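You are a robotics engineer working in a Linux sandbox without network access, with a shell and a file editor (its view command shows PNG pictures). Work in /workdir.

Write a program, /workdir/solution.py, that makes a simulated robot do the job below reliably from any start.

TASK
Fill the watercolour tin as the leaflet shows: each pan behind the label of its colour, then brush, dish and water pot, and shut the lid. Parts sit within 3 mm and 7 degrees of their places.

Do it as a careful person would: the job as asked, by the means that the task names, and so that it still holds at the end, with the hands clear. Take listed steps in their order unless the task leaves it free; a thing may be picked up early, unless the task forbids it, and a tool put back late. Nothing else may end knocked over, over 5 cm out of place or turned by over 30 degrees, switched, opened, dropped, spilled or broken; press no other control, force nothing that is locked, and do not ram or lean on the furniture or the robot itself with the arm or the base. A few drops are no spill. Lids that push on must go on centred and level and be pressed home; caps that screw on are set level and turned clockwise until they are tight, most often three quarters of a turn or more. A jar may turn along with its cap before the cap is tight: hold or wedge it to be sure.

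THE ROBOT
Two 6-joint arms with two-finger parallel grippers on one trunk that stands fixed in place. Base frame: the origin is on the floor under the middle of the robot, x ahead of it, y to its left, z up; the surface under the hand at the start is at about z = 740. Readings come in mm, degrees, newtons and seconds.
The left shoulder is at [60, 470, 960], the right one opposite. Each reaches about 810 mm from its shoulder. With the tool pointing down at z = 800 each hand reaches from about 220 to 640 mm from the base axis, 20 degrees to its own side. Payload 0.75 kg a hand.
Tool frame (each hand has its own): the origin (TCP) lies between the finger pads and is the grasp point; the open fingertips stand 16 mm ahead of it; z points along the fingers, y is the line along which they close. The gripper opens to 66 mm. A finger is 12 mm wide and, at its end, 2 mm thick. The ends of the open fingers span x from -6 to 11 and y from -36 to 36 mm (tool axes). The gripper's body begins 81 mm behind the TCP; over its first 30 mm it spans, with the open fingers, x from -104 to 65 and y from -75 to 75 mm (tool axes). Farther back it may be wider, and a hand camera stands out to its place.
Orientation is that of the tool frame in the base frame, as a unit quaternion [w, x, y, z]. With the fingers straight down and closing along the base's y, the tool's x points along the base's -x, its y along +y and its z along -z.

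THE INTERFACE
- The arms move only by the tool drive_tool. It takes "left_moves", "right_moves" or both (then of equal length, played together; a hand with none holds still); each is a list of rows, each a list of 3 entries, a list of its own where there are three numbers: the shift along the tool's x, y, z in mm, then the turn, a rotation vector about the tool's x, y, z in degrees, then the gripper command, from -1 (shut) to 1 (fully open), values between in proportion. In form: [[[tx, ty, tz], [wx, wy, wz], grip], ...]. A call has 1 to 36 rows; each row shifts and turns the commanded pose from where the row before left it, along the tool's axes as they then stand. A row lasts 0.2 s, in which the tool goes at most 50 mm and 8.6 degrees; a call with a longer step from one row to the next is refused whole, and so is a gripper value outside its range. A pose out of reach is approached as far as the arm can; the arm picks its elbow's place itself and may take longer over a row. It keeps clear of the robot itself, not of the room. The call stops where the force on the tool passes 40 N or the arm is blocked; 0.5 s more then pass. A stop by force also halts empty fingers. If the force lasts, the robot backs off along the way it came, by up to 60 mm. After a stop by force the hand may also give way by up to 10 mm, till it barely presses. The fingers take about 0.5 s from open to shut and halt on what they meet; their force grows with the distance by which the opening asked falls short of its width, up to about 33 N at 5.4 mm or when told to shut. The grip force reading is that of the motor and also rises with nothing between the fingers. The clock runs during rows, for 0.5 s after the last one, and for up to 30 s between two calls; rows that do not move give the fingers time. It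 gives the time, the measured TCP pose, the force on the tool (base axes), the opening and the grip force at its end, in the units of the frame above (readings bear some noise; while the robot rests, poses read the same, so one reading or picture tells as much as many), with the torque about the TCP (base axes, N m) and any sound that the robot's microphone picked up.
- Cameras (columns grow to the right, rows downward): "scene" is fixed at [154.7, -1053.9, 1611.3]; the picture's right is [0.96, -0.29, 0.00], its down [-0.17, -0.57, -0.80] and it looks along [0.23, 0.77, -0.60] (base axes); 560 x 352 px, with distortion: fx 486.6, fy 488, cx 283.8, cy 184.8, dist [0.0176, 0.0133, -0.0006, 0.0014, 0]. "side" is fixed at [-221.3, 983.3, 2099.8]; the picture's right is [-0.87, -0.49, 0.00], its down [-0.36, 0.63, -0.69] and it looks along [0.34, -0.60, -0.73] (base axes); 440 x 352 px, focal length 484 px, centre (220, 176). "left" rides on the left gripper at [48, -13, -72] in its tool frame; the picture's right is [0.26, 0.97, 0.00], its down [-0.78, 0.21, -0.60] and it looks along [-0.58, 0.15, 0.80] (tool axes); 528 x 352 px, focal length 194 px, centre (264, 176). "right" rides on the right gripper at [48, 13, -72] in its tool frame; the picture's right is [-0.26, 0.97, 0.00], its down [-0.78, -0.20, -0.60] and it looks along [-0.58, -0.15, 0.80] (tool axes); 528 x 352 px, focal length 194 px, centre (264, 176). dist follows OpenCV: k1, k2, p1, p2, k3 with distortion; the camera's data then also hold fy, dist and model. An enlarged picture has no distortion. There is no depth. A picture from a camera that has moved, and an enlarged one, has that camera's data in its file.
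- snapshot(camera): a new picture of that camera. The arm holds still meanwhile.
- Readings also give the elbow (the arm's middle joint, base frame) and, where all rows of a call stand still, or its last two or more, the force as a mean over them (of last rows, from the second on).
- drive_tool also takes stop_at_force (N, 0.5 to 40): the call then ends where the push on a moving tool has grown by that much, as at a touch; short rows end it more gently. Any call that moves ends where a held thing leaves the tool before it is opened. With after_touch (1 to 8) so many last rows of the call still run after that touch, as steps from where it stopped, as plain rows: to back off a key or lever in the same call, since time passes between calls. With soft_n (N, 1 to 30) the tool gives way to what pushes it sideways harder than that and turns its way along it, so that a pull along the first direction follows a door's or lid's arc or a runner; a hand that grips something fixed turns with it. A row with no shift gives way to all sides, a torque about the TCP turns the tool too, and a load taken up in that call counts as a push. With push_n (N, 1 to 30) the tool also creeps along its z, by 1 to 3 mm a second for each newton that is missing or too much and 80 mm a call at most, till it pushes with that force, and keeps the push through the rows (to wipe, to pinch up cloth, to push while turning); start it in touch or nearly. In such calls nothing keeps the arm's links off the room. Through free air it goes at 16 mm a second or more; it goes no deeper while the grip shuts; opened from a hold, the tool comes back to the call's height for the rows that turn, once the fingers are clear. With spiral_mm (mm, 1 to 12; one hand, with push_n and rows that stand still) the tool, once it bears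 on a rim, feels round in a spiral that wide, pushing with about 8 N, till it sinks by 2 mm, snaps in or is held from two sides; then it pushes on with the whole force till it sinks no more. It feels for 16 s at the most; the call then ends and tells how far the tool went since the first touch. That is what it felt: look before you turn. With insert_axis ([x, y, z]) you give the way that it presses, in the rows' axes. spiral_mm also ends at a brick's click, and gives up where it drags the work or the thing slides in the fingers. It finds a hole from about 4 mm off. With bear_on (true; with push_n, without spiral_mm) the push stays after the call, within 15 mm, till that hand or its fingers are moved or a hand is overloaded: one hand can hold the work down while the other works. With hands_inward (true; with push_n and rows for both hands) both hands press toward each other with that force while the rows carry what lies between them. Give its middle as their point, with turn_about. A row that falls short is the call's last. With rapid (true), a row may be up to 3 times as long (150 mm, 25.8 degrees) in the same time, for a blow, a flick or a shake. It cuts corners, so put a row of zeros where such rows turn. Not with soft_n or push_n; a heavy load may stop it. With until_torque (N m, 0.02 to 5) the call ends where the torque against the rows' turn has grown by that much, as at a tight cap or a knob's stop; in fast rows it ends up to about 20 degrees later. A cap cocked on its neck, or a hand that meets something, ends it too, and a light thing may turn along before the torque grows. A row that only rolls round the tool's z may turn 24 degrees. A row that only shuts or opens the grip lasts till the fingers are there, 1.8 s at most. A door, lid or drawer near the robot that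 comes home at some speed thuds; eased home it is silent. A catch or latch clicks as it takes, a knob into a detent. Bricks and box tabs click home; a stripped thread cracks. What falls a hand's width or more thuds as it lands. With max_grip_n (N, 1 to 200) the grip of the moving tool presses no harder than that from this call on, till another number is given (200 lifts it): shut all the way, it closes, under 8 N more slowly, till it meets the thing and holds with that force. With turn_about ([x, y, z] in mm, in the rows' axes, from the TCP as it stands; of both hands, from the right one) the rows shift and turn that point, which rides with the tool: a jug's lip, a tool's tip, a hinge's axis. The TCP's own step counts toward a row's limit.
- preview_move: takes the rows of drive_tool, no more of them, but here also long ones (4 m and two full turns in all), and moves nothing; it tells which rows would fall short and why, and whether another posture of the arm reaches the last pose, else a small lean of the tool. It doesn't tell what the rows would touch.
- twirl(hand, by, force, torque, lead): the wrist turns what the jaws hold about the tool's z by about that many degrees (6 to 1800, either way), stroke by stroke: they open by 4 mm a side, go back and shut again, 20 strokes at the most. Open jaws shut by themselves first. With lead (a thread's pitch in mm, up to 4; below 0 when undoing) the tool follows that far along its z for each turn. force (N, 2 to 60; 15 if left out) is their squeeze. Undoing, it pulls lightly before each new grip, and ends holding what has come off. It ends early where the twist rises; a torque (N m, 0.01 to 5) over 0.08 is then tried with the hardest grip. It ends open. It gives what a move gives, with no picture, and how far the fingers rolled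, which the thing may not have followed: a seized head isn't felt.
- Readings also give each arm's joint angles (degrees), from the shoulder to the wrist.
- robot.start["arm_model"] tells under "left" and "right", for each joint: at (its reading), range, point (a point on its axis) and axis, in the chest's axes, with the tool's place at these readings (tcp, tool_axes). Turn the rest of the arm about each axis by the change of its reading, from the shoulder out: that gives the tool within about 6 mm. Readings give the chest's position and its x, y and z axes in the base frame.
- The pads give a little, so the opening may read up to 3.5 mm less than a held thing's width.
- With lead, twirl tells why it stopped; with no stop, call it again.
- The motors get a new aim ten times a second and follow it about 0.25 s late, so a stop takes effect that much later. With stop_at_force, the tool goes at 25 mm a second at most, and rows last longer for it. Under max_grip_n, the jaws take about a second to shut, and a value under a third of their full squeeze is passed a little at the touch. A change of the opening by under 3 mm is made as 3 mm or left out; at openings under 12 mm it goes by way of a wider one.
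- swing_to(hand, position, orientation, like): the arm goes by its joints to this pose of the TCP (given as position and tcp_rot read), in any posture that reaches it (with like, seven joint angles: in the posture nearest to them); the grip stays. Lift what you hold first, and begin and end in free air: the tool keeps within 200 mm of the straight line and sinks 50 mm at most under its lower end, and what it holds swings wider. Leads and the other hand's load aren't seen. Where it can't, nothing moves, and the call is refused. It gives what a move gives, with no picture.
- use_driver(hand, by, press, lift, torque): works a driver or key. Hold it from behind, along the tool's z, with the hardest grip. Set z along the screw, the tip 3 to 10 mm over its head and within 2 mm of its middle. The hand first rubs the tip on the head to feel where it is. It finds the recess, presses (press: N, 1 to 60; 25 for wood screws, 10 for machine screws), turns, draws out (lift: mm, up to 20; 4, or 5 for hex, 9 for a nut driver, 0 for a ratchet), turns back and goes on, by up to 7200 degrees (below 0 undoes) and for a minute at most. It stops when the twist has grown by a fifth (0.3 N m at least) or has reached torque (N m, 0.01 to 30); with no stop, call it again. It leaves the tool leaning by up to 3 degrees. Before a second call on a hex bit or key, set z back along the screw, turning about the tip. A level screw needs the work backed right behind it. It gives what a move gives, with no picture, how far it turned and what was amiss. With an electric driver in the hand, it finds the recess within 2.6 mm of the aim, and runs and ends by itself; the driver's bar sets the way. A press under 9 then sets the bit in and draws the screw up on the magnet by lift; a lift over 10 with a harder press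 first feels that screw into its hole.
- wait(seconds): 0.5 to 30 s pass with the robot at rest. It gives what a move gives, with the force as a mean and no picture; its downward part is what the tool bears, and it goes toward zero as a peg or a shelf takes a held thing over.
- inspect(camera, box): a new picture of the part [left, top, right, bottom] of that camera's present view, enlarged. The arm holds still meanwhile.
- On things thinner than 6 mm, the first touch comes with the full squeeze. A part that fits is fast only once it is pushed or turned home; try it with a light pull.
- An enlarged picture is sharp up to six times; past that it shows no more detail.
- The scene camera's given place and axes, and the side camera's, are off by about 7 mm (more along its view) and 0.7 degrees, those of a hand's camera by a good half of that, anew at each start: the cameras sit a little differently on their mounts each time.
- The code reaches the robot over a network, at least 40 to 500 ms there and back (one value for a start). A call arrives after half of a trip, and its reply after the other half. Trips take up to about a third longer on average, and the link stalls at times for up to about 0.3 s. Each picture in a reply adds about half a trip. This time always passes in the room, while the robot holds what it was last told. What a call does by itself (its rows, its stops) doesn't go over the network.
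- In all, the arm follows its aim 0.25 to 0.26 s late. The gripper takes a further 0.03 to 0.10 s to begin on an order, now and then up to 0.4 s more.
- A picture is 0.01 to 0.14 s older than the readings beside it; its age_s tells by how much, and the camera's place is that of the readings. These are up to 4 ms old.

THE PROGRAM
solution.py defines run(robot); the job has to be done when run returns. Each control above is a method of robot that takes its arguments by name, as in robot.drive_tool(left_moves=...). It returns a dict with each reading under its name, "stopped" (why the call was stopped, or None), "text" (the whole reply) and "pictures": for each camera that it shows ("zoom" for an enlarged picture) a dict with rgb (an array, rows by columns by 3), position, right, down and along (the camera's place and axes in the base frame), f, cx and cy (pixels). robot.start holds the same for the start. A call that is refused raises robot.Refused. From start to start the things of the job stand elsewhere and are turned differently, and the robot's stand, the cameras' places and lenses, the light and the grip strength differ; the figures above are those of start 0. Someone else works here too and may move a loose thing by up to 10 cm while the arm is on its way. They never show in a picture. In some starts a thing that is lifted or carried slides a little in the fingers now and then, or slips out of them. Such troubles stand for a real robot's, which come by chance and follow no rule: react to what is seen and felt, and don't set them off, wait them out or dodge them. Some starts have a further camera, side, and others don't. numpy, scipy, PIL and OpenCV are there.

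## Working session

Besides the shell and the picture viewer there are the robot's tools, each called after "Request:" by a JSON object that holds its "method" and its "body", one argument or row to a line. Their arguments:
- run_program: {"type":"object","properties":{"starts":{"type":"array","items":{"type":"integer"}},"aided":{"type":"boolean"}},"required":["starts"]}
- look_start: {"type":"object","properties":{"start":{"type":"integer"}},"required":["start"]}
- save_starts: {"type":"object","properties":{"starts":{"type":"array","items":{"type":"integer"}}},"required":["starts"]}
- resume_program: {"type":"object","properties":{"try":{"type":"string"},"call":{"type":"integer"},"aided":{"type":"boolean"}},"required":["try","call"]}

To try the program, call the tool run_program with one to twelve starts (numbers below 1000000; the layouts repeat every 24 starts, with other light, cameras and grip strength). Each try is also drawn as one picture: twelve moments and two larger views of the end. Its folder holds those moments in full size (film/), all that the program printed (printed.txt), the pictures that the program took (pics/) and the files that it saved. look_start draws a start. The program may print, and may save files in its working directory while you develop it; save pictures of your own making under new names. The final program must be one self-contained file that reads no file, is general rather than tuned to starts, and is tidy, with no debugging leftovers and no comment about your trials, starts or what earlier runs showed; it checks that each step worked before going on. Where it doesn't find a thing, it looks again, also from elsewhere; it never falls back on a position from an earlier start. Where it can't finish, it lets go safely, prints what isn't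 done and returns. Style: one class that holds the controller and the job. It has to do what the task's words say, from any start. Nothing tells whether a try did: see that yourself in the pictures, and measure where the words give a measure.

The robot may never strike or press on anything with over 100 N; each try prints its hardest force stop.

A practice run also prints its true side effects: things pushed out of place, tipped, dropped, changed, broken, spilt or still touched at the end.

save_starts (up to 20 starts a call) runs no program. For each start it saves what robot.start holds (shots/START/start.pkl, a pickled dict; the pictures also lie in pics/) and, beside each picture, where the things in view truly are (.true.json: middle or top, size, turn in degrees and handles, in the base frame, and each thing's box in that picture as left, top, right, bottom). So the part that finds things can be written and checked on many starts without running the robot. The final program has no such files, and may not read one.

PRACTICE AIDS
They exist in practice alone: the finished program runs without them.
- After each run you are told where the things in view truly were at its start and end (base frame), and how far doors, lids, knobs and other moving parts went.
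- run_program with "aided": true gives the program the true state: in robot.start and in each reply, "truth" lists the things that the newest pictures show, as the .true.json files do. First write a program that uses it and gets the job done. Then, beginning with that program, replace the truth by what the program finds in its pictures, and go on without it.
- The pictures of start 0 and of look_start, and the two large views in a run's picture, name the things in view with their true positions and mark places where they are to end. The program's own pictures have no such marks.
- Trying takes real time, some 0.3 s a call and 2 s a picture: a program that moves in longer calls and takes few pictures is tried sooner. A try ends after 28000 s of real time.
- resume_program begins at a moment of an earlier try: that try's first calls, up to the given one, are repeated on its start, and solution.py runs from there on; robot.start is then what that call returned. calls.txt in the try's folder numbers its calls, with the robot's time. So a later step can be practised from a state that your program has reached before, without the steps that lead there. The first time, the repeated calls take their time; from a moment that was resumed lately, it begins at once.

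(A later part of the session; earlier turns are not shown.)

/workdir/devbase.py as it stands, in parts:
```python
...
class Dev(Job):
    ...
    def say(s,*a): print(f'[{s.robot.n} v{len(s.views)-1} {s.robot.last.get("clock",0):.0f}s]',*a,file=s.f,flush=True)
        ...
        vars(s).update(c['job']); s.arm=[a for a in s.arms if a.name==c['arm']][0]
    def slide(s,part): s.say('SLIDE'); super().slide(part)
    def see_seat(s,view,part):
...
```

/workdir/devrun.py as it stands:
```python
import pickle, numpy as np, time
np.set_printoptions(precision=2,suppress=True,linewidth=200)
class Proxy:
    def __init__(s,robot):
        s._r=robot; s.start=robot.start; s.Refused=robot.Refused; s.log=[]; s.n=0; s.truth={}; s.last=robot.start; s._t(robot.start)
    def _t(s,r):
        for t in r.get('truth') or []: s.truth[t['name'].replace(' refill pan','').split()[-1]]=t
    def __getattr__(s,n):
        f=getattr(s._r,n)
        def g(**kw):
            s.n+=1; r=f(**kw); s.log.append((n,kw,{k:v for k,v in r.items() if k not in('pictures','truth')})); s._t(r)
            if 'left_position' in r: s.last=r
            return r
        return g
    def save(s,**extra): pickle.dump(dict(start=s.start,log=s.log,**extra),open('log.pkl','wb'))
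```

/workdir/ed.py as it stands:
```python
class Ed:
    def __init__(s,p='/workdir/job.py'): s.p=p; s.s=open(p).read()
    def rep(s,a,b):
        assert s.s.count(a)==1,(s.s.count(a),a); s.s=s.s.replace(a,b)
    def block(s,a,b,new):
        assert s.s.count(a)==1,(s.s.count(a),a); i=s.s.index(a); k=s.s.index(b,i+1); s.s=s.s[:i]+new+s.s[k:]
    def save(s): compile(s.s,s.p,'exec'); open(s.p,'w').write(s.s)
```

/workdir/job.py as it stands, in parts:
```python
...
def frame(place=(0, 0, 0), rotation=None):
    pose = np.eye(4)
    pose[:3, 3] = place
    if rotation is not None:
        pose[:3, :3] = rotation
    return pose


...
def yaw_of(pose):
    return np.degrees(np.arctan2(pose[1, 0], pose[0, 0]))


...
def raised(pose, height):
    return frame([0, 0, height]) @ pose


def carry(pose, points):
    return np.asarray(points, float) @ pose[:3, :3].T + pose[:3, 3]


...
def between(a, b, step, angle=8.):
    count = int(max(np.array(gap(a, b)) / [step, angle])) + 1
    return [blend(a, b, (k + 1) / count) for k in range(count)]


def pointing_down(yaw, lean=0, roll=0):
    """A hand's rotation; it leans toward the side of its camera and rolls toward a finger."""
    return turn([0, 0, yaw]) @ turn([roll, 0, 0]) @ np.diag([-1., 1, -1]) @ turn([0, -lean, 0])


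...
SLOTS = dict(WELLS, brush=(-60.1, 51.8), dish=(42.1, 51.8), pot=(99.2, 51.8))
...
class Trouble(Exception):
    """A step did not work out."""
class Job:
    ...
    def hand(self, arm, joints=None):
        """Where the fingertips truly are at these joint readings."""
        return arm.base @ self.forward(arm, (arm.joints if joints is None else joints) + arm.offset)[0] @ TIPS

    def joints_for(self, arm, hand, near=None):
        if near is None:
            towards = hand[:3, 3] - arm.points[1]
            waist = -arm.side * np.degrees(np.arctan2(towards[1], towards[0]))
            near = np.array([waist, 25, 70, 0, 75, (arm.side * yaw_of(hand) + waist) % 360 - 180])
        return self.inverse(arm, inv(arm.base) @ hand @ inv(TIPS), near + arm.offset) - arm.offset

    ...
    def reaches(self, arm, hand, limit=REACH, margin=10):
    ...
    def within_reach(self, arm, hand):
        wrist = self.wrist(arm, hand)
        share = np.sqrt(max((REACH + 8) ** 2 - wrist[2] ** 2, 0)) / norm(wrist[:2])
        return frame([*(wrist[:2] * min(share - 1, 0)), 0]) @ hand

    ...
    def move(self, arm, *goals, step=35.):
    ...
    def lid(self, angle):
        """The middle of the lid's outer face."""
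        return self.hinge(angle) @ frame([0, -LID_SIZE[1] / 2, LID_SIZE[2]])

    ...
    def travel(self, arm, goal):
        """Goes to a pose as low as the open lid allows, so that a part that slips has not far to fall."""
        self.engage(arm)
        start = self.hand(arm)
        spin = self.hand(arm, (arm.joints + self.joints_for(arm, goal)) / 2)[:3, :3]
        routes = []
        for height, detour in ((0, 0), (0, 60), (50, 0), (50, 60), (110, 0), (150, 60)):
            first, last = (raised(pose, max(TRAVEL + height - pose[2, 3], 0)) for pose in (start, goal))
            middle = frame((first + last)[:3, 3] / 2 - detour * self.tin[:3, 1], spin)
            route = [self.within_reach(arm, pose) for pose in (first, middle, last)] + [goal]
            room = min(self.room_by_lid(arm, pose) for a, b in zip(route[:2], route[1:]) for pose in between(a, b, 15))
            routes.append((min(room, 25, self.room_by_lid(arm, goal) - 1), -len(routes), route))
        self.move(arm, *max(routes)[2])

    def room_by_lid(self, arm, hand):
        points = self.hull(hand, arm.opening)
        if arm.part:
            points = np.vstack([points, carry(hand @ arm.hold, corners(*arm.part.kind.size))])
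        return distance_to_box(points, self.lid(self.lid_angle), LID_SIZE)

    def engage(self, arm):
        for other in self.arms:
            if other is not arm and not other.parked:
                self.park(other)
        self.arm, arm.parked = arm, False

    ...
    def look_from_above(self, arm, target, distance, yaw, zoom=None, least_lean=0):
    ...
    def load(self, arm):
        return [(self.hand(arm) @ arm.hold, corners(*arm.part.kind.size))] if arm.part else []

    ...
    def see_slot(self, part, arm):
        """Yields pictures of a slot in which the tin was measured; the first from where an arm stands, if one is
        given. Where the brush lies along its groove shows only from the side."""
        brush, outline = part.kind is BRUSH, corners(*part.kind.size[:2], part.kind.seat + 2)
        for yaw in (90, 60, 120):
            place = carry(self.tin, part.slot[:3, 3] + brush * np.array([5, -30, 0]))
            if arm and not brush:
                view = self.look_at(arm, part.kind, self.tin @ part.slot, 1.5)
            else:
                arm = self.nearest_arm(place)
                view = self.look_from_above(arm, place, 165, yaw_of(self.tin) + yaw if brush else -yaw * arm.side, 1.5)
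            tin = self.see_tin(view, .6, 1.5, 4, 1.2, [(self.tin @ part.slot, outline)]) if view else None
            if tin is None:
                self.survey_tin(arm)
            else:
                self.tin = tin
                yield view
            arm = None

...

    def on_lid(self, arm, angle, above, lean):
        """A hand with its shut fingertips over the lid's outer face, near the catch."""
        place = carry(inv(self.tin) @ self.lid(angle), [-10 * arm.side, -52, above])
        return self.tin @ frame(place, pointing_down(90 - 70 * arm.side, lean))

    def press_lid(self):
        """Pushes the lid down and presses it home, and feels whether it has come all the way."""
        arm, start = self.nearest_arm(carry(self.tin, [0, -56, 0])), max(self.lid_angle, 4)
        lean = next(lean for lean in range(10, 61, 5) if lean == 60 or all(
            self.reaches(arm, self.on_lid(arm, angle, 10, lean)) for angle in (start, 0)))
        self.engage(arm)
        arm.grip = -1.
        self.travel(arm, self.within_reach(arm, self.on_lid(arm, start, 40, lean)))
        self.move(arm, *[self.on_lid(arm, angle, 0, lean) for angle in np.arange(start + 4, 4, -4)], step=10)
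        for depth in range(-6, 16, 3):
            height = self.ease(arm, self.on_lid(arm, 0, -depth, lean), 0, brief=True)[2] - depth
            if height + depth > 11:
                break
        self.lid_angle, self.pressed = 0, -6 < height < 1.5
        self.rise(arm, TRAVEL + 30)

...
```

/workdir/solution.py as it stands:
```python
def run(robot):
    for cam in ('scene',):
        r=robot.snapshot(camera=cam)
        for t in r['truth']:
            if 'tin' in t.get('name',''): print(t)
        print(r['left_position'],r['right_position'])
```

```bash
cd /workdir; cat > t4.py <<'EOF'
import sys,glob,pickle,numpy as np
from job import *
rows=[]
for r in ('053','054','056'):
  for d in sorted(glob.glob(f'runs/{r}_start*')):
    L=pickle.load(open(d+'/log.pkl','rb'))
    for i,v in enumerate(L['views']):
        for c in v.calls:
            if c[0]=='seat':
                _,n,tin,(pose,m)=c; e=carry(inv(tin),v.camera[:3,3])-[*SLOTS[n],10]
                t=v.truth.get(n,{})
                rows.append((n,d[5:],i,np.degrees(np.arctan2(np.hypot(*e[:2]),e[2])),norm(e),m,pose is not None,t.get('centre',[0,0,0])[2],v.tag))
pickle.dump(rows,open('/tmp/seat.pkl','wb'))
for kind in ('pot','dish','white','other'):
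  R=[r for r in rows if r[0]==kind or kind=='other' and r[0] not in ('pot','dish','white')]
  print(kind)
  for a,b in ((0,6),(6,12),(12,18),(18,24),(24,32),(32,60)):
    s=[r for r in R if a<=r[3]<b and r[6]]
    if s: print('  slant',a,b,len(s),'none',sum(a<=r[3]<b and not r[6] for r in R),'margin',np.percentile([r[5] for r in s],[0,10,50,90]).round(3),'dist',np.median([r[4] for r in s]).round())
for r in rows:
    if r[6] and r[5]<.01: print(r)
EOF
python t4.py
```

```text
pot
  slant 6 12 17 none 0 margin [-0.027 -0.021 -0.011  0.038] dist 169.0
  slant 12 18 3 none 0 margin [0.031 0.031 0.031 0.05 ] dist 174.0
  slant 18 24 18 none 0 margin [0.029 0.036 0.045 0.071] dist 129.0
  slant 24 32 14 none 0 margin [0.023 0.035 0.066 0.085] dist 125.0
  slant 32 60 33 none 11 margin [0.013 0.019 0.037 0.059] dist 194.0
dish
  slant 6 12 4 none 0 margin [0.006 0.007 0.011 0.023] dist 170.0
  slant 12 18 1 none 0 margin [0.049 0.049 0.049 0.049] dist 168.0
  slant 18 24 14 none 0 margin [0.036 0.038 0.045 0.061] dist 127.0
  slant 24 32 9 none 0 margin [0.047 0.05  0.056 0.062] dist 126.0
  slant 32 60 55 none 3 margin [-0.003  0.005  0.04   0.123] dist 197.0
white
  slant 6 12 40 none 1 margin [-0.002  0.003  0.014  0.027] dist 125.0
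  slant 12 18 18 none 0 margin [-0.033 -0.031  0.015  0.035] dist 163.0
  slant 18 24 28 none 0 margin [0.023 0.035 0.053 0.069] dist 123.0
  slant 24 32 7 none 1 margin [0.011 0.014 0.051 0.072] dist 122.0
  slant 32 60 2 none 0 margin [0.025 0.027 0.036 0.044] dist 121.0
other
  slant 6 12 163 none 20 margin [-0.012  0.003  0.013  0.026] dist 160.0
  slant 12 18 70 none 14 margin [-0.002  0.008  0.017  0.041] dist 166.0
  slant 18 24 224 none 18 margin [-0.005  0.026  0.051  0.068] dist 125.0
  slant 24 32 142 none 17 margin [-0.004  0.014  0.059  0.091] dist 175.0
  slant 32 60 157 none 29 margin [-0.005  0.018  0.052  0.101] dist 127.0
('purple', '053_start192', 161, np.float64(7.99045428477608), np.float64(161.3980837612643), np.float64(0.0032607822892996297), True, 751.0, 'review see_slot')
('white', '053_start193', 163, np.float64(11.548645560021663), np.float64(116.26835779309154), np.float64(0.0022038811093666733), True, 751.0, 'review see_slot')
('purple', '053_start193', 165, np.float64(11.126653134883279), np.float64(160.4294289131115), np.float64(0.0067171332867106415), True, 751.0, 'review see_slot')
('white', '053_start194', 146, np.float64(8.479274694921465), np.float64(112.6952528789416), np.float64(0.007489340715202353), True, 751.0, 'review see_slot')
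('purple', '053_start194', 148, np.float64(10.941173801612086), np.float64(154.95832049808942), np.float64(0.00470359019405589), True, 751.0, 'review see_slot')
('orange', '053_start194', 158, np.float64(9.955114732607292), np.float64(170.59882421091626), np.float64(-0.004346976677776837), True, 751.0, 'review see_slot')
('white', '053_start195', 141, np.float64(8.150379154634113), np.float64(120.77455661968973), np.float64(0.0009329014288450843), True, 751.0, 'review see_slot')
('purple', '053_start195', 143, np.float64(13.859617420479536), np.float64(160.47996131836362), np.float64(0.009634736387543419), True, 751.0, 'review see_slot')
('red', '053_start195', 150, np.float64(38.16274639207949), np.float64(196.84310543234992), np.float64(-0.0054761077327042385), True, 751.0, 'review see_slot')
('orange', '053_start195', 153, np.float64(13.113057215135468), np.float64(172.0530129289785), np.float64(0.002380801180530634), True, 751.0, 'review see_slot')
('orange', '053_start195', 154, np.float64(8.478021454649348), np.float64(159.48034161374795), np.float64(0.009681812182050054), True, 751.0, 'review look_from_above')
('yellow', '053_start195', 158, np.float64(7.879752971582251), np.float64(161.7454470412052), np.float64(0.0052159680846751155), True, 751.0, 'review look_from_above')
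('white', '053_start196', 152, np.float64(15.583925779104085), np.float64(179.89501514603907), np.float64(0.0028816484745637083), True, 751.0, 'review see_slot')
('purple', '053_start196', 154, np.float64(11.409344797222907), np.float64(163.0684653594613), np.float64(0.008932685709480193), True, 751.0, 'review see_slot')
('pink', '053_start196', 159, np.float64(30.648575661957896), np.float64(202.67143738746205), np.float64(0.009690221535831267), True, 751.0, 'review see_slot')
('dish', '053_start196', 161, np.float64(35.87024850168735), np.float64(199.27388883097464), np.float64(0.0013640910452449861), True, 751.0, 'review see_slot')
('red', '053_start196', 164, np.float64(30.336173050594326), np.float64(194.44146211091558), np.float64(0.005541806769130103), True, 751.0, 'review see_slot')
('blue', '053_start196', 169, np.float64(13.441749546046063), np.float64(176.48684737462844), np.float64(0.006384375347270987), True, 751.0, 'review see_slot')
('yellow', '053_start196', 171, np.float64(10.4409287956238), np.float64(165.5335344063484), np.float64(0.007150465864260158), True, 751.0, 'review see_slot')
('white', '053_start197', 158, np.float64(12.37236449420297), np.float64(105.78377318078127), np.float64(0.006319319292002662), True, 751.0, 'review see_slot')
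('purple', '053_start197', 160, np.float64(10.006460868082131), np.float64(156.9133821680797), np.float64(0.007064992697373179), True, 751.0, 'review see_slot')
('pink', '053_start197', 164, np.float64(23.74519249512291), np.float64(169.65595539140708), np.float64(-0.00041857790394728145), True, 751.0, 'review see_slot')
('white', '053_start198', 167, np.float64(8.180429307026516), np.float64(111.75098151311035), np.float64(-0.0018909587248701343), True, 751.0, 'review see_slot')
('purple', '053_start198', 169, np.float64(14.236208169069124), np.float64(162.74234371075318), np.float64(0.009262407205670786), True, 751.0, 'review see_slot')
('dish', '053_start198', 174, np.float64(40.588064310627225), np.float64(207.0547441477559), np.float64(0.004653296145619781), True, 751.0, 'review see_slot')
('yellow', '053_start199', 175, np.float64(8.023584531583627), np.float64(166.22719026588834), np.float64(0.004988921212508213), True, 751.0, 'review look_from_above')
('white', '053_start200', 154, np.float64(9.31786712895788), np.float64(118.13217055662479), np.float64(0.00920433450438507), True, 751.0, 'review see_slot')
('purple', '053_start200', 156, np.float64(10.845816594079787), np.float64(161.52715892075335), np.float64(0.005650214798562536), True, 751.0, 'review see_slot')
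('pink', '053_start200', 160, np.float64(23.422817392248977), np.float64(171.6904471376342), np.float64(0.004432397289007628), True, 751.0, 'review see_slot')
('orange', '053_start200', 167, np.float64(8.046879511065162), np.float64(168.0049475010324), np.float64(0.009139989239067337), True, 751.0, 'review look_from_above')
('yellow', '053_start200', 172, np.float64(8.771943033060982), np.float64(156.1669236786233), np.float64(0.0032808642231140217), True, 751.0, 'review look_from_above')
('yellow', '053_start200', 173, np.float64(8.391429322143827), np.float64(157.91477697341927), np.float64(0.003228746322454623), True, 751.0, 'review look_from_above')
('white', '053_start201', 140, np.float64(8.083141177480309), np.float64(117.91406272763072), np.float64(0.005197983601098993), True, 751.0, 'review see_slot')
('purple', '053_start201', 142, np.float64(12.075533762482195), np.float64(161.63643474378648), np.float64(0.006503144513293813), True, 751.0, 'review see_slot')
('red', '053_start201', 149, np.float64(37.14567532905323), np.float64(198.58870251461846), np.float64(0.00638229518953895), True, 751.0, 'review see_slot')
('white', '053_start202', 179, np.float64(13.072957726372392), np.float64(157.72403827513983), np.float64(-0.017875295574115366), True, 751.0, 'review see_slot')
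('purple', '053_start202', 181, np.float64(10.944809361895551), np.float64(154.2403201144304), np.float64(0.003493206838058982), True, 751.0, 'review see_slot')
('pink', '053_start202', 185, np.float64(25.728299588475412), np.float64(171.9785018786), np.float64(0.0011287249490895546), True, 751.0, 'review see_slot')
('red', '053_start203', 156, np.float64(7.665872436674007), np.float64(166.30197059906254), np.float64(0.001927316831331627), True, 751.0, 'review look_from_above')
('dish', '054_start196', 180, np.float64(40.47545375983409), np.float64(211.83699186168258), np.float64(0.0031688069215108916), True, 751.0, 'review see_slot')
('dish', '054_start196', 181, np.float64(8.35818947739383), np.float64(171.13800816795435), np.float64(0.009208716191992039), True, 751.0, 'review look_from_above')
('pink', '054_start204', 152, np.float64(30.119172151027733), np.float64(186.81963303720687), np.float64(-0.0042597868600878774), True, 751.0, 'review see_slot')
('white', '054_start205', 204, np.float64(10.405082269958656), np.float64(117.81253899115926), np.float64(0.005815448405905782), True, 751.0, 'review see_slot')
('red', '054_start205', 212, np.float64(39.41611141033828), np.float64(203.7570654317), np.float64(0.004622468161912446), True, 751.0, 'review see_slot')
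('orange', '054_start205', 215, np.float64(27.952441043130346), np.float64(188.19428922221152), np.float64(0.003959843745730274), True, 751.0, 'review see_slot')
('yellow', '054_start206', 185, np.float64(8.10429617407859), np.float64(159.7500286427889), np.float64(0.009836510994067738), True, 751.0, 'review look_from_above')
('yellow', '054_start206', 186, np.float64(8.089526642379552), np.float64(160.3257635830453), np.float64(0.009629262928079863), True, 751.0, 'review look_from_above')
('dish', '054_start207', 152, np.float64(39.70143775167667), np.float64(210.3423569519155), np.float64(0.0050188103895134895), True, 751.0, 'review see_slot')
('teal', '054_start207', 157, np.float64(7.4761585188026345), np.float64(169.7679129023669), np.float64(0.00878059908625306), True, 751.0, 'review look_from_above')
('yellow', '054_start207', 163, np.float64(7.730111837024562), np.float64(160.56577780697262), np.float64(0.008581309530922288), True, 751.0, 'review look_from_above')
('purple', '054_start208', 170, np.float64(9.186854747721563), np.float64(159.26323768935094), np.float64(-0.0024773053897393094), True, 751.0, 'review see_slot')
('pink', '054_start208', 174, np.float64(23.833804871912307), np.float64(178.65433899448985), np.float64(0.0058529411647235685), True, 751.0, 'review see_slot')
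('white', '054_start209', 144, np.float64(6.179416078609334), np.float64(124.04343902428832), np.float64(0.009003491959462318), True, 751.0, 'review see_slot')
('purple', '054_start209', 146, np.float64(11.407796258455502), np.float64(158.48221420215899), np.float64(0.005761983250184788), True, 751.0, 'review see_slot')
('dish', '054_start209', 153, np.float64(37.51523001800255), np.float64(195.57142822863744), np.float64(0.004391415595223727), True, 751.0, 'review see_slot')
('red', '054_start209', 157, np.float64(8.249155303609099), np.float64(166.09471344160087), np.float64(0.0027770642239314802), True, 751.0, 'review look_from_above')
('teal', '054_start209', 159, np.float64(28.4538482363396), np.float64(177.59629989609323), np.float64(0.009843038755427802), True, 751.0, 'review see_slot')
('orange', '054_start209', 161, np.float64(15.12541217021095), np.float64(158.20706218887094), np.float64(0.0012527704679193286), True, 751.0, 'review see_slot')
('orange', '054_start209', 162, np.float64(17.058643952276412), np.float64(157.7387540695346), np.float64(0.00840570003645219), True, 751.0, 'review look_from_above')
('purple', '054_start210', 158, np.float64(12.470543411636822), np.float64(161.73175034187935), np.float64(-0.0024665381820232757), True, 751.0, 'review see_slot')
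('white', '054_start211', 147, np.float64(7.8349239481404815), np.float64(110.23399212688474), np.float64(0.0074098066003494), True, 751.0, 'review see_slot')
('purple', '054_start211', 149, np.float64(10.467407015884337), np.float64(156.71169343024368), np.float64(0.006334095073412621), True, 751.0, 'review see_slot')
('pink', '054_start211', 155, np.float64(11.095763784091275), np.float64(160.57751472687877), np.float64(0.00934213968900166), True, 751.0, 'review look_from_above')
('pink', '054_start211', 156, np.float64(7.750848237911944), np.float64(168.62148569820178), np.float64(0.007658644684255755), True, 751.0, 'review look_from_above')
('teal', '054_start211', 160, np.float64(37.870042314760084), np.float64(211.76146543971464), np.float64(-0.0033086625760082866), True, 751.0, 'review see_slot')
('orange', '054_start211', 162, np.float64(14.485565515022179), np.float64(166.7895914292214), np.float64(0.00855445646558789), True, 751.0, 'review see_slot')
('dish', '054_start217', 149, np.float64(35.716790419198574), np.float64(197.86354362611317), np.float64(-0.0025946331712368154), True, 751.0, 'review see_slot')
('red', '054_start217', 153, np.float64(10.223620697749512), np.float64(165.27536101930423), np.float64(0.004850665177120295), True, 751.0, 'review look_from_above')
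('purple', '054_start218', 148, np.float64(10.779051401098586), np.float64(155.56325494024344), np.float64(0.006655947772352455), True, 751.0, 'review see_slot')
('pink', '054_start218', 154, np.float64(14.024178751394194), np.float64(161.70830002625877), np.float64(-0.0019110872135088552), True, 751.0, 'review look_from_above')
('yellow', '054_start218', 164, np.float64(8.133020763136816), np.float64(158.72089310440015), np.float64(0.008315456840373214), True, 751.0, 'review look_from_above')
('white', '056_start222', 158, np.float64(11.575149466084309), np.float64(119.84899541260904), np.float64(0.004991163211267552), True, 751.0, 'review see_slot')
('purple', '056_start222', 160, np.float64(15.178608742213232), np.float64(160.12515114707207), np.float64(0.009726400656889234), True, 751.0, 'review see_slot')
('pink', '056_start222', 164, np.float64(24.626761216408333), np.float64(171.77658678561815), np.float64(-0.004227108614088593), True, 751.0, 'review see_slot')
('white', '056_start223', 166, np.float64(9.009550480294543), np.float64(121.42161696254834), np.float64(0.00978266680884593), True, 751.0, 'review see_slot')
('purple', '056_start223', 168, np.float64(12.206497624644781), np.float64(160.15753597780403), np.float64(0.009058338312932013), True, 751.0, 'review see_slot')
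('pink', '056_start223', 172, np.float64(23.665087340539973), np.float64(170.84113436704516), np.float64(0.009942517549568763), True, 751.0, 'review see_slot')
('blue', '056_start223', 180, np.float64(14.170574489300918), np.float64(167.49881632526905), np.float64(0.008084107748623726), True, 751.0, 'review see_slot')
('yellow', '056_start223', 182, np.float64(9.94769699923287), np.float64(159.81165037998633), np.float64(0.008045412293573057), True, 751.0, 'review see_slot')
('white', '056_start224', 152, np.float64(8.411350643858079), np.float64(122.30026376556255), np.float64(0.004087063888137538), True, 751.0, 'review see_slot')
('purple', '056_start224', 154, np.float64(10.919380987549353), np.float64(161.1582938458308), np.float64(0.006554674968637292), True, 751.0, 'review see_slot')
('pot', '056_start224', 157, np.float64(7.422696445888481), np.float64(172.08354591778252), np.float64(-0.010685629585926636), True, 753.0, 'review look_from_above')
('pot', '056_start224', 158, np.float64(8.12303235963403), np.float64(165.03048393549255), np.float64(-0.01986899131674704), True, 753.0, 'review look_from_above')
('orange', '056_start224', 167, np.float64(7.303193212958953), np.float64(169.91360866654333), np.float64(-0.0014647091293553127), True, 751.0, 'review look_from_above')
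('orange', '056_start224', 168, np.float64(7.773948572827497), np.float64(160.76279899158072), np.float64(0.007606257214734791), True, 751.0, 'review look_from_above')
('yellow', '056_start224', 172, np.float64(8.70099768309811), np.float64(157.85702628442866), np.float64(0.0030809540460667306), True, 751.0, 'review look_from_above')
('yellow', '056_start224', 173, np.float64(8.286515125740861), np.float64(158.67033899601063), np.float64(0.004001395282023312), True, 751.0, 'review look_from_above')
('pot', '056_start224', 174, np.float64(6.891409034217692), np.float64(168.5492677983736), np.float64(-0.009846294294186951), True, 753.0, 'pot look_from_above')
('pot', '056_start224', 175, np.float64(7.520022718678873), np.float64(167.7272419018899), np.float64(-0.014248515539752114), True, 753.0, 'pot look_from_above')
('white', '056_start224', 176, np.float64(12.972242559228356), np.float64(170.47161512014674), np.float64(-0.03088031722843093), True, 751.0, 'review see_slot')
('purple', '056_start224', 178, np.float64(11.653830594589367), np.float64(159.63630841242764), np.float64(0.007418683652481245), True, 751.0, 'review see_slot')
('pot', '056_start224', 181, np.float64(7.403118280669927), np.float64(173.4772594094865), np.float64(-0.0037895797408529983), True, 753.0, 'review look_from_above')
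('pot', '056_start224', 182, np.float64(8.0089212714971), np.float64(165.23162626057493), np.float64(-0.023773382740753822), True, 753.0, 'review look_from_above')
('orange', '056_start224', 191, np.float64(7.881734635687597), np.float64(166.97833673659107), np.float64(-0.0008102499850815015), True, 751.0, 'review look_from_above')
('orange', '056_start224', 192, np.float64(7.806177824518722), np.float64(160.10942202118486), np.float64(0.009261821782759638), True, 751.0, 'review look_from_above')
('yellow', '056_start224', 196, np.float64(8.18063811082292), np.float64(159.73365966791397), np.float64(0.000797732833949405), True, 751.0, 'review look_from_above')
('yellow', '056_start224', 197, np.float64(8.15749420361979), np.float64(159.601979090281), np.float64(0.006829887978342497), True, 751.0, 'review look_from_above')
('pot', '056_start224', 198, np.float64(7.090177001407147), np.float64(169.17750593088743), np.float64(-0.010347601420871343), True, 753.0, 'pot look_from_above')
('pot', '056_start224', 199, np.float64(7.539165068896471), np.float64(168.69339749902556), np.float64(-0.014483947033393361), True, 753.0, 'pot look_from_above')
('white', '056_start224', 200, np.float64(12.654483489572431), np.float64(171.39550430314432), np.float64(-0.03265306343097098), True, 751.0, 'review see_slot')
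('purple', '056_start224', 202, np.float64(11.707983217389208), np.float64(158.9371392666386), np.float64(0.007247012798814484), True, 751.0, 'review see_slot')
('pot', '056_start224', 205, np.float64(7.815131196285133), np.float64(171.51911394985538), np.float64(-0.016608286433482132), True, 753.0, 'review look_from_above')
('pot', '056_start224', 206, np.float64(7.890041209016322), np.float64(165.08902520814993), np.float64(-0.026935679808415013), True, 753.0, 'review look_from_above')
('orange', '056_start224', 215, np.float64(8.216518028871988), np.float64(167.18479021442238), np.float64(-0.0011185611026035547), True, 751.0, 'review look_from_above')
('orange', '056_start224', 216, np.float64(7.889174372241795), np.float64(160.65463526062712), np.float64(0.007167795681711775), True, 751.0, 'review look_from_above')
('yellow', '056_start224', 220, np.float64(7.998825418239194), np.float64(162.19832310286534), np.float64(0.0003921891803074784), True, 751.0, 'review look_from_above')
('yellow', '056_start224', 221, np.float64(8.379268526801877), np.float64(159.76073741653866), np.float64(0.005222665295292805), True, 751.0, 'review look_from_above')
('pot', '056_start224', 222, np.float64(7.167537788877602), np.float64(167.96435203736425), np.float64(-0.013668197889751009), True, 753.0, 'pot look_from_above')
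('pot', '056_start224', 223, np.float64(7.6312115843273185), np.float64(169.4809030313851), np.float64(-0.010790681418336133), True, 753.0, 'pot look_from_above')
('white', '056_start224', 224, np.float64(12.578101065774044), np.float64(172.23779486422117), np.float64(-0.031053352160079845), True, 751.0, 'review see_slot')
('purple', '056_start224', 226, np.float64(11.579714358066012), np.float64(157.78756159813315), np.float64(0.007161352203258364), True, 751.0, 'review see_slot')
('pot', '056_start224', 229, np.float64(7.490792144221575), np.float64(173.8839739544649), np.float64(-0.007707316285641995), True, 753.0, 'review look_from_above')
('pot', '056_start224', 230, np.float64(8.104650081906728), np.float64(164.76535751454958), np.float64(-0.014012307858181493), True, 753.0, 'review look_from_above')
('orange', '056_start224', 239, np.float64(7.353078862849765), np.float64(167.2462974110258), np.float64(0.0003960368673518455), True, 751.0, 'review look_from_above')
('orange', '056_start224', 240, np.float64(8.113710234739898), np.float64(159.75795986130947), np.float64(0.006120164257755911), True, 751.0, 'review look_from_above')
('yellow', '056_start224', 244, np.float64(8.28594716510609), np.float64(157.31920580768778), np.float64(0.004492544153696432), True, 751.0, 'review look_from_above')
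('yellow', '056_start224', 245, np.float64(8.654492421020066), np.float64(156.75638119942772), np.float64(0.008132727994404565), True, 751.0, 'review look_from_above')
('white', '056_start225', 140, np.float64(8.124824969104138), np.float64(115.80855046298171), np.float64(0.0012907544815085603), True, 751.0, 'review see_slot')
('red', '056_start225', 149, np.float64(7.565808583705302), np.float64(166.86273248144775), np.float64(-0.002004984542828936), True, 751.0, 'review look_from_above')
('red', '056_start225', 150, np.float64(8.299631526235418), np.float64(157.650494665377), np.float64(0.009006471195213583), True, 751.0, 'review look_from_above')
('purple', '056_start226', 172, np.float64(10.861051085984027), np.float64(155.9810397200914), np.float64(0.00707187647872598), True, 751.0, 'review see_slot')
('blue', '056_start226', 184, np.float64(11.333491597690958), np.float64(164.88618493963796), np.float64(0.007126253025993845), True, 751.0, 'review see_slot')
('yellow', '056_start226', 186, np.float64(12.96392315646653), np.float64(166.36001289390512), np.float64(0.007706024791816923), True, 751.0, 'review see_slot')
('white', '056_start227', 144, np.float64(9.206392301796432), np.float64(125.34824898424738), np.float64(0.0032359937252893767), True, 751.0, 'review see_slot')
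('purple', '056_start227', 146, np.float64(11.333430739963303), np.float64(160.34083437975286), np.float64(0.0026745656869619217), True, 751.0, 'review see_slot')
('dish', '056_start227', 153, np.float64(36.545502445258016), np.float64(197.1852565405406), np.float64(0.004892974528548144), True, 751.0, 'review see_slot')
('red', '056_start227', 157, np.float64(8.53549211803402), np.float64(158.31902898891016), np.float64(0.009440761911065965), True, 751.0, 'review look_from_above')
('orange', '056_start228', 158, np.float64(6.135169258077007), np.float64(166.19004355913836), np.float64(0.0028107477489189014), True, 751.0, 'review see_slot')
('orange', '056_start228', 159, np.float64(7.6525348583123), np.float64(159.4998679290732), np.float64(0.005191744413724608), True, 751.0, 'review look_from_above')
('yellow', '056_start228', 163, np.float64(8.312243688081757), np.float64(158.37790431494838), np.float64(0.0074337000141426746), True, 751.0, 'review look_from_above')
('dish', '056_start229', 183, np.float64(7.931109893160245), np.float64(170.5976198310103), np.float64(0.005829761389671284), True, 751.0, 'review look_from_above')
('purple', '056_start230', 161, np.float64(8.341328699640384), np.float64(164.29862693905903), np.float64(0.0021895233261279567), True, 751.0, 'review see_slot')
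('pink', '056_start230', 165, np.float64(22.566580147700613), np.float64(172.32622960109305), np.float64(0.007029616021794471), True, 751.0, 'review see_slot')
('yellow', '056_start230', 176, np.float64(7.49757177671321), np.float64(165.90299490720378), np.float64(0.005925469984453979), True, 751.0, 'review look_from_above')
('orange', '056_start231', 150, np.float64(8.05989886998731), np.float64(157.78787962598702), np.float64(0.00807929547111963), True, 751.0, 'review look_from_above')
('yellow', '056_start231', 155, np.float64(8.475441241460981), np.float64(158.3562986702664), np.float64(0.009777198583117819), True, 751.0, 'review look_from_above')
('purple', '056_start232', 167, np.float64(11.26869697123418), np.float64(157.04369864720073), np.float64(-0.001811455811629975), True, 751.0, 'review see_slot')
('orange', '056_start232', 177, np.float64(18.723540802600112), np.float64(165.97283893046762), np.float64(-0.0051516840820891585), True, 751.0, 'review see_slot')
('yellow', '056_start232', 182, np.float64(8.009877278278795), np.float64(160.68147708897965), np.float64(0.005710807592282263), True, 751.0, 'review look_from_above')
('yellow', '056_start232', 183, np.float64(8.328324138708913), np.float64(162.28444994691498), np.float64(-0.012401869301094548), True, 751.0, 'review look_from_above')
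```

```bash
cd /workdir; cat > e1.py <<'EOF'
from ed import Ed
e=Ed()
e.rep("""        given. Where the brush lies along its groove shows only from the side.\"\"\"
""","""        given. How high a part rests shows only at a slant, and how far along the brush lies only from its side.\"\"\"
""")
e.rep("""                view = self.look_from_above(arm, place, 165, yaw_of(self.tin) + yaw if brush else -yaw * arm.side, 1.5)
""","""                yaw, lean = (yaw_of(self.tin) + yaw, 0) if brush else (-yaw * arm.side, 21)
                view = self.look_from_above(arm, place, 165, yaw, 1.5, lean)
""")
e.rep("""        spin = self.hand(arm, (arm.joints + self.joints_for(arm, goal)) / 2)[:3, :3]
        routes = []
""","""        spin = self.hand(arm, (arm.joints + self.joints_for(arm, goal)) / 2)[:3, :3]
        enough, routes = np.clip(self.room_by_lid(arm, goal) - 1, 8, 25), []
""")
e.rep("""            routes.append((min(room, 25, self.room_by_lid(arm, goal) - 1), -len(routes), route))
""","""            routes.append((min(room, enough), -len(routes), route))
""")
e.block("    def on_lid(self, arm, angle, above, lean):","        self.move(arm, *[self.on_lid(arm, angle, 0, lean) for angle in np.arange",'''    def on_lid(self, arm, angle, above, lean):
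        """A hand with its shut fingertips over the lid's outer face: near the catch when that is shut, and the
        farther to its own side the more it stands open."""
        place = carry(inv(self.tin) @ self.lid(angle), [-(10 + 1.2 * angle) * arm.side, -52, above])
        return self.tin @ frame(place, pointing_down(90 - 70 * arm.side, lean))

    def press_lid(self):
        """Pushes the lid down and presses it home, and feels whether it has come all the way."""
        start = max(self.lid_angle, 4)
        for lean, arm in product(range(10, 61, 5), sorted(self.arms, key=lambda arm: arm is not self.arm)):
            if all(self.reaches(arm, self.on_lid(arm, *pose, lean)) for pose in ((start, 30), (start / 2, 0), (0, 0))):
                break
        else:
            raise Trouble('no hand reaches it')
        self.engage(arm)
        arm.grip, behind = -1., self.on_lid(arm, start, 30, lean)
        self.travel(arm, self.within_reach(arm, raised(behind, 50)))
        self.move(arm, behind, step=10)
''')
e.save()
d=Ed('/workdir/devbase.py')
d.rep("    def slide(s,part):","""    def travel(s,arm,goal):
        s.engage(arm); f=s.move
        def g(a,*route,**k):
            ps=[s.hand(arm),*route]; r=[min(s.room_by_lid(arm,p) for p in between(a_,b_,10)) for a_,b_ in zip(ps,ps[1:])]
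            if min(r)<10: s.say('  TIGHT',sys._getframe(2).f_code.co_name,arm.name,np.round(r))
            del s.move; f(a,*route,**k)
        s.move=g; super().travel(arm,goal)
    def slide(s,part):""")
d.save()
EOF
python e1.py; rm e1.py; awk 'length>120' job.py; sed -n '/def press_lid/,/def close_lid/p' job.py; cat dev/stub.py; ls dev; grep -n "resume" dev/*.py | head
```

```text
    def press_lid(self):
        """Pushes the lid down and presses it home, and feels whether it has come all the way."""
        start = max(self.lid_angle, 4)
        for lean, arm in product(range(10, 61, 5), sorted(self.arms, key=lambda arm: arm is not self.arm)):
            if all(self.reaches(arm, self.on_lid(arm, *pose, lean)) for pose in ((start, 30), (start / 2, 0), (0, 0))):
                break
        else:
            raise Trouble('no hand reaches it')
        self.engage(arm)
        arm.grip, behind = -1., self.on_lid(arm, start, 30, lean)
        self.travel(arm, self.within_reach(arm, raised(behind, 50)))
        self.move(arm, behind, step=10)
        self.move(arm, *[self.on_lid(arm, angle, 0, lean) for angle in np.arange(start + 4, 4, -4)], step=10)
        for depth in range(-6, 16, 3):
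            height = self.ease(arm, self.on_lid(arm, 0, -depth, lean), 0, brief=True)[2] - depth
            if height + depth > 11:
                break
        self.lid_angle, self.pressed = 0, -6 < height < 1.5
        self.rise(arm, TRAVEL + 30)

    def close_lid(self):
import sys; sys.path.insert(0,'/workdir')
from devbase import *
def run(robot): main(robot)
brush_exp.py
colours.pkl
det.pkl
exp_drop2.py
exp_flip.py
exp_prop.py
exp_prop2.py
exp_white.py
job_v0.py
job_v1.py
job_v10.py
job_v11.py
job_v12.py
job_v13.py
job_v14.py
job_v15.py
job_v16.py
job_v2.py
job_v3.py
job_v4.py
job_v5.py
job_v6.py
job_v7.py
job_v8.py
job_v9.py
stub.py
```

```bash
cd /workdir; cp dev/stub.py solution.py; cp job.py dev/job_v17.py
```

```text
(no output)
```

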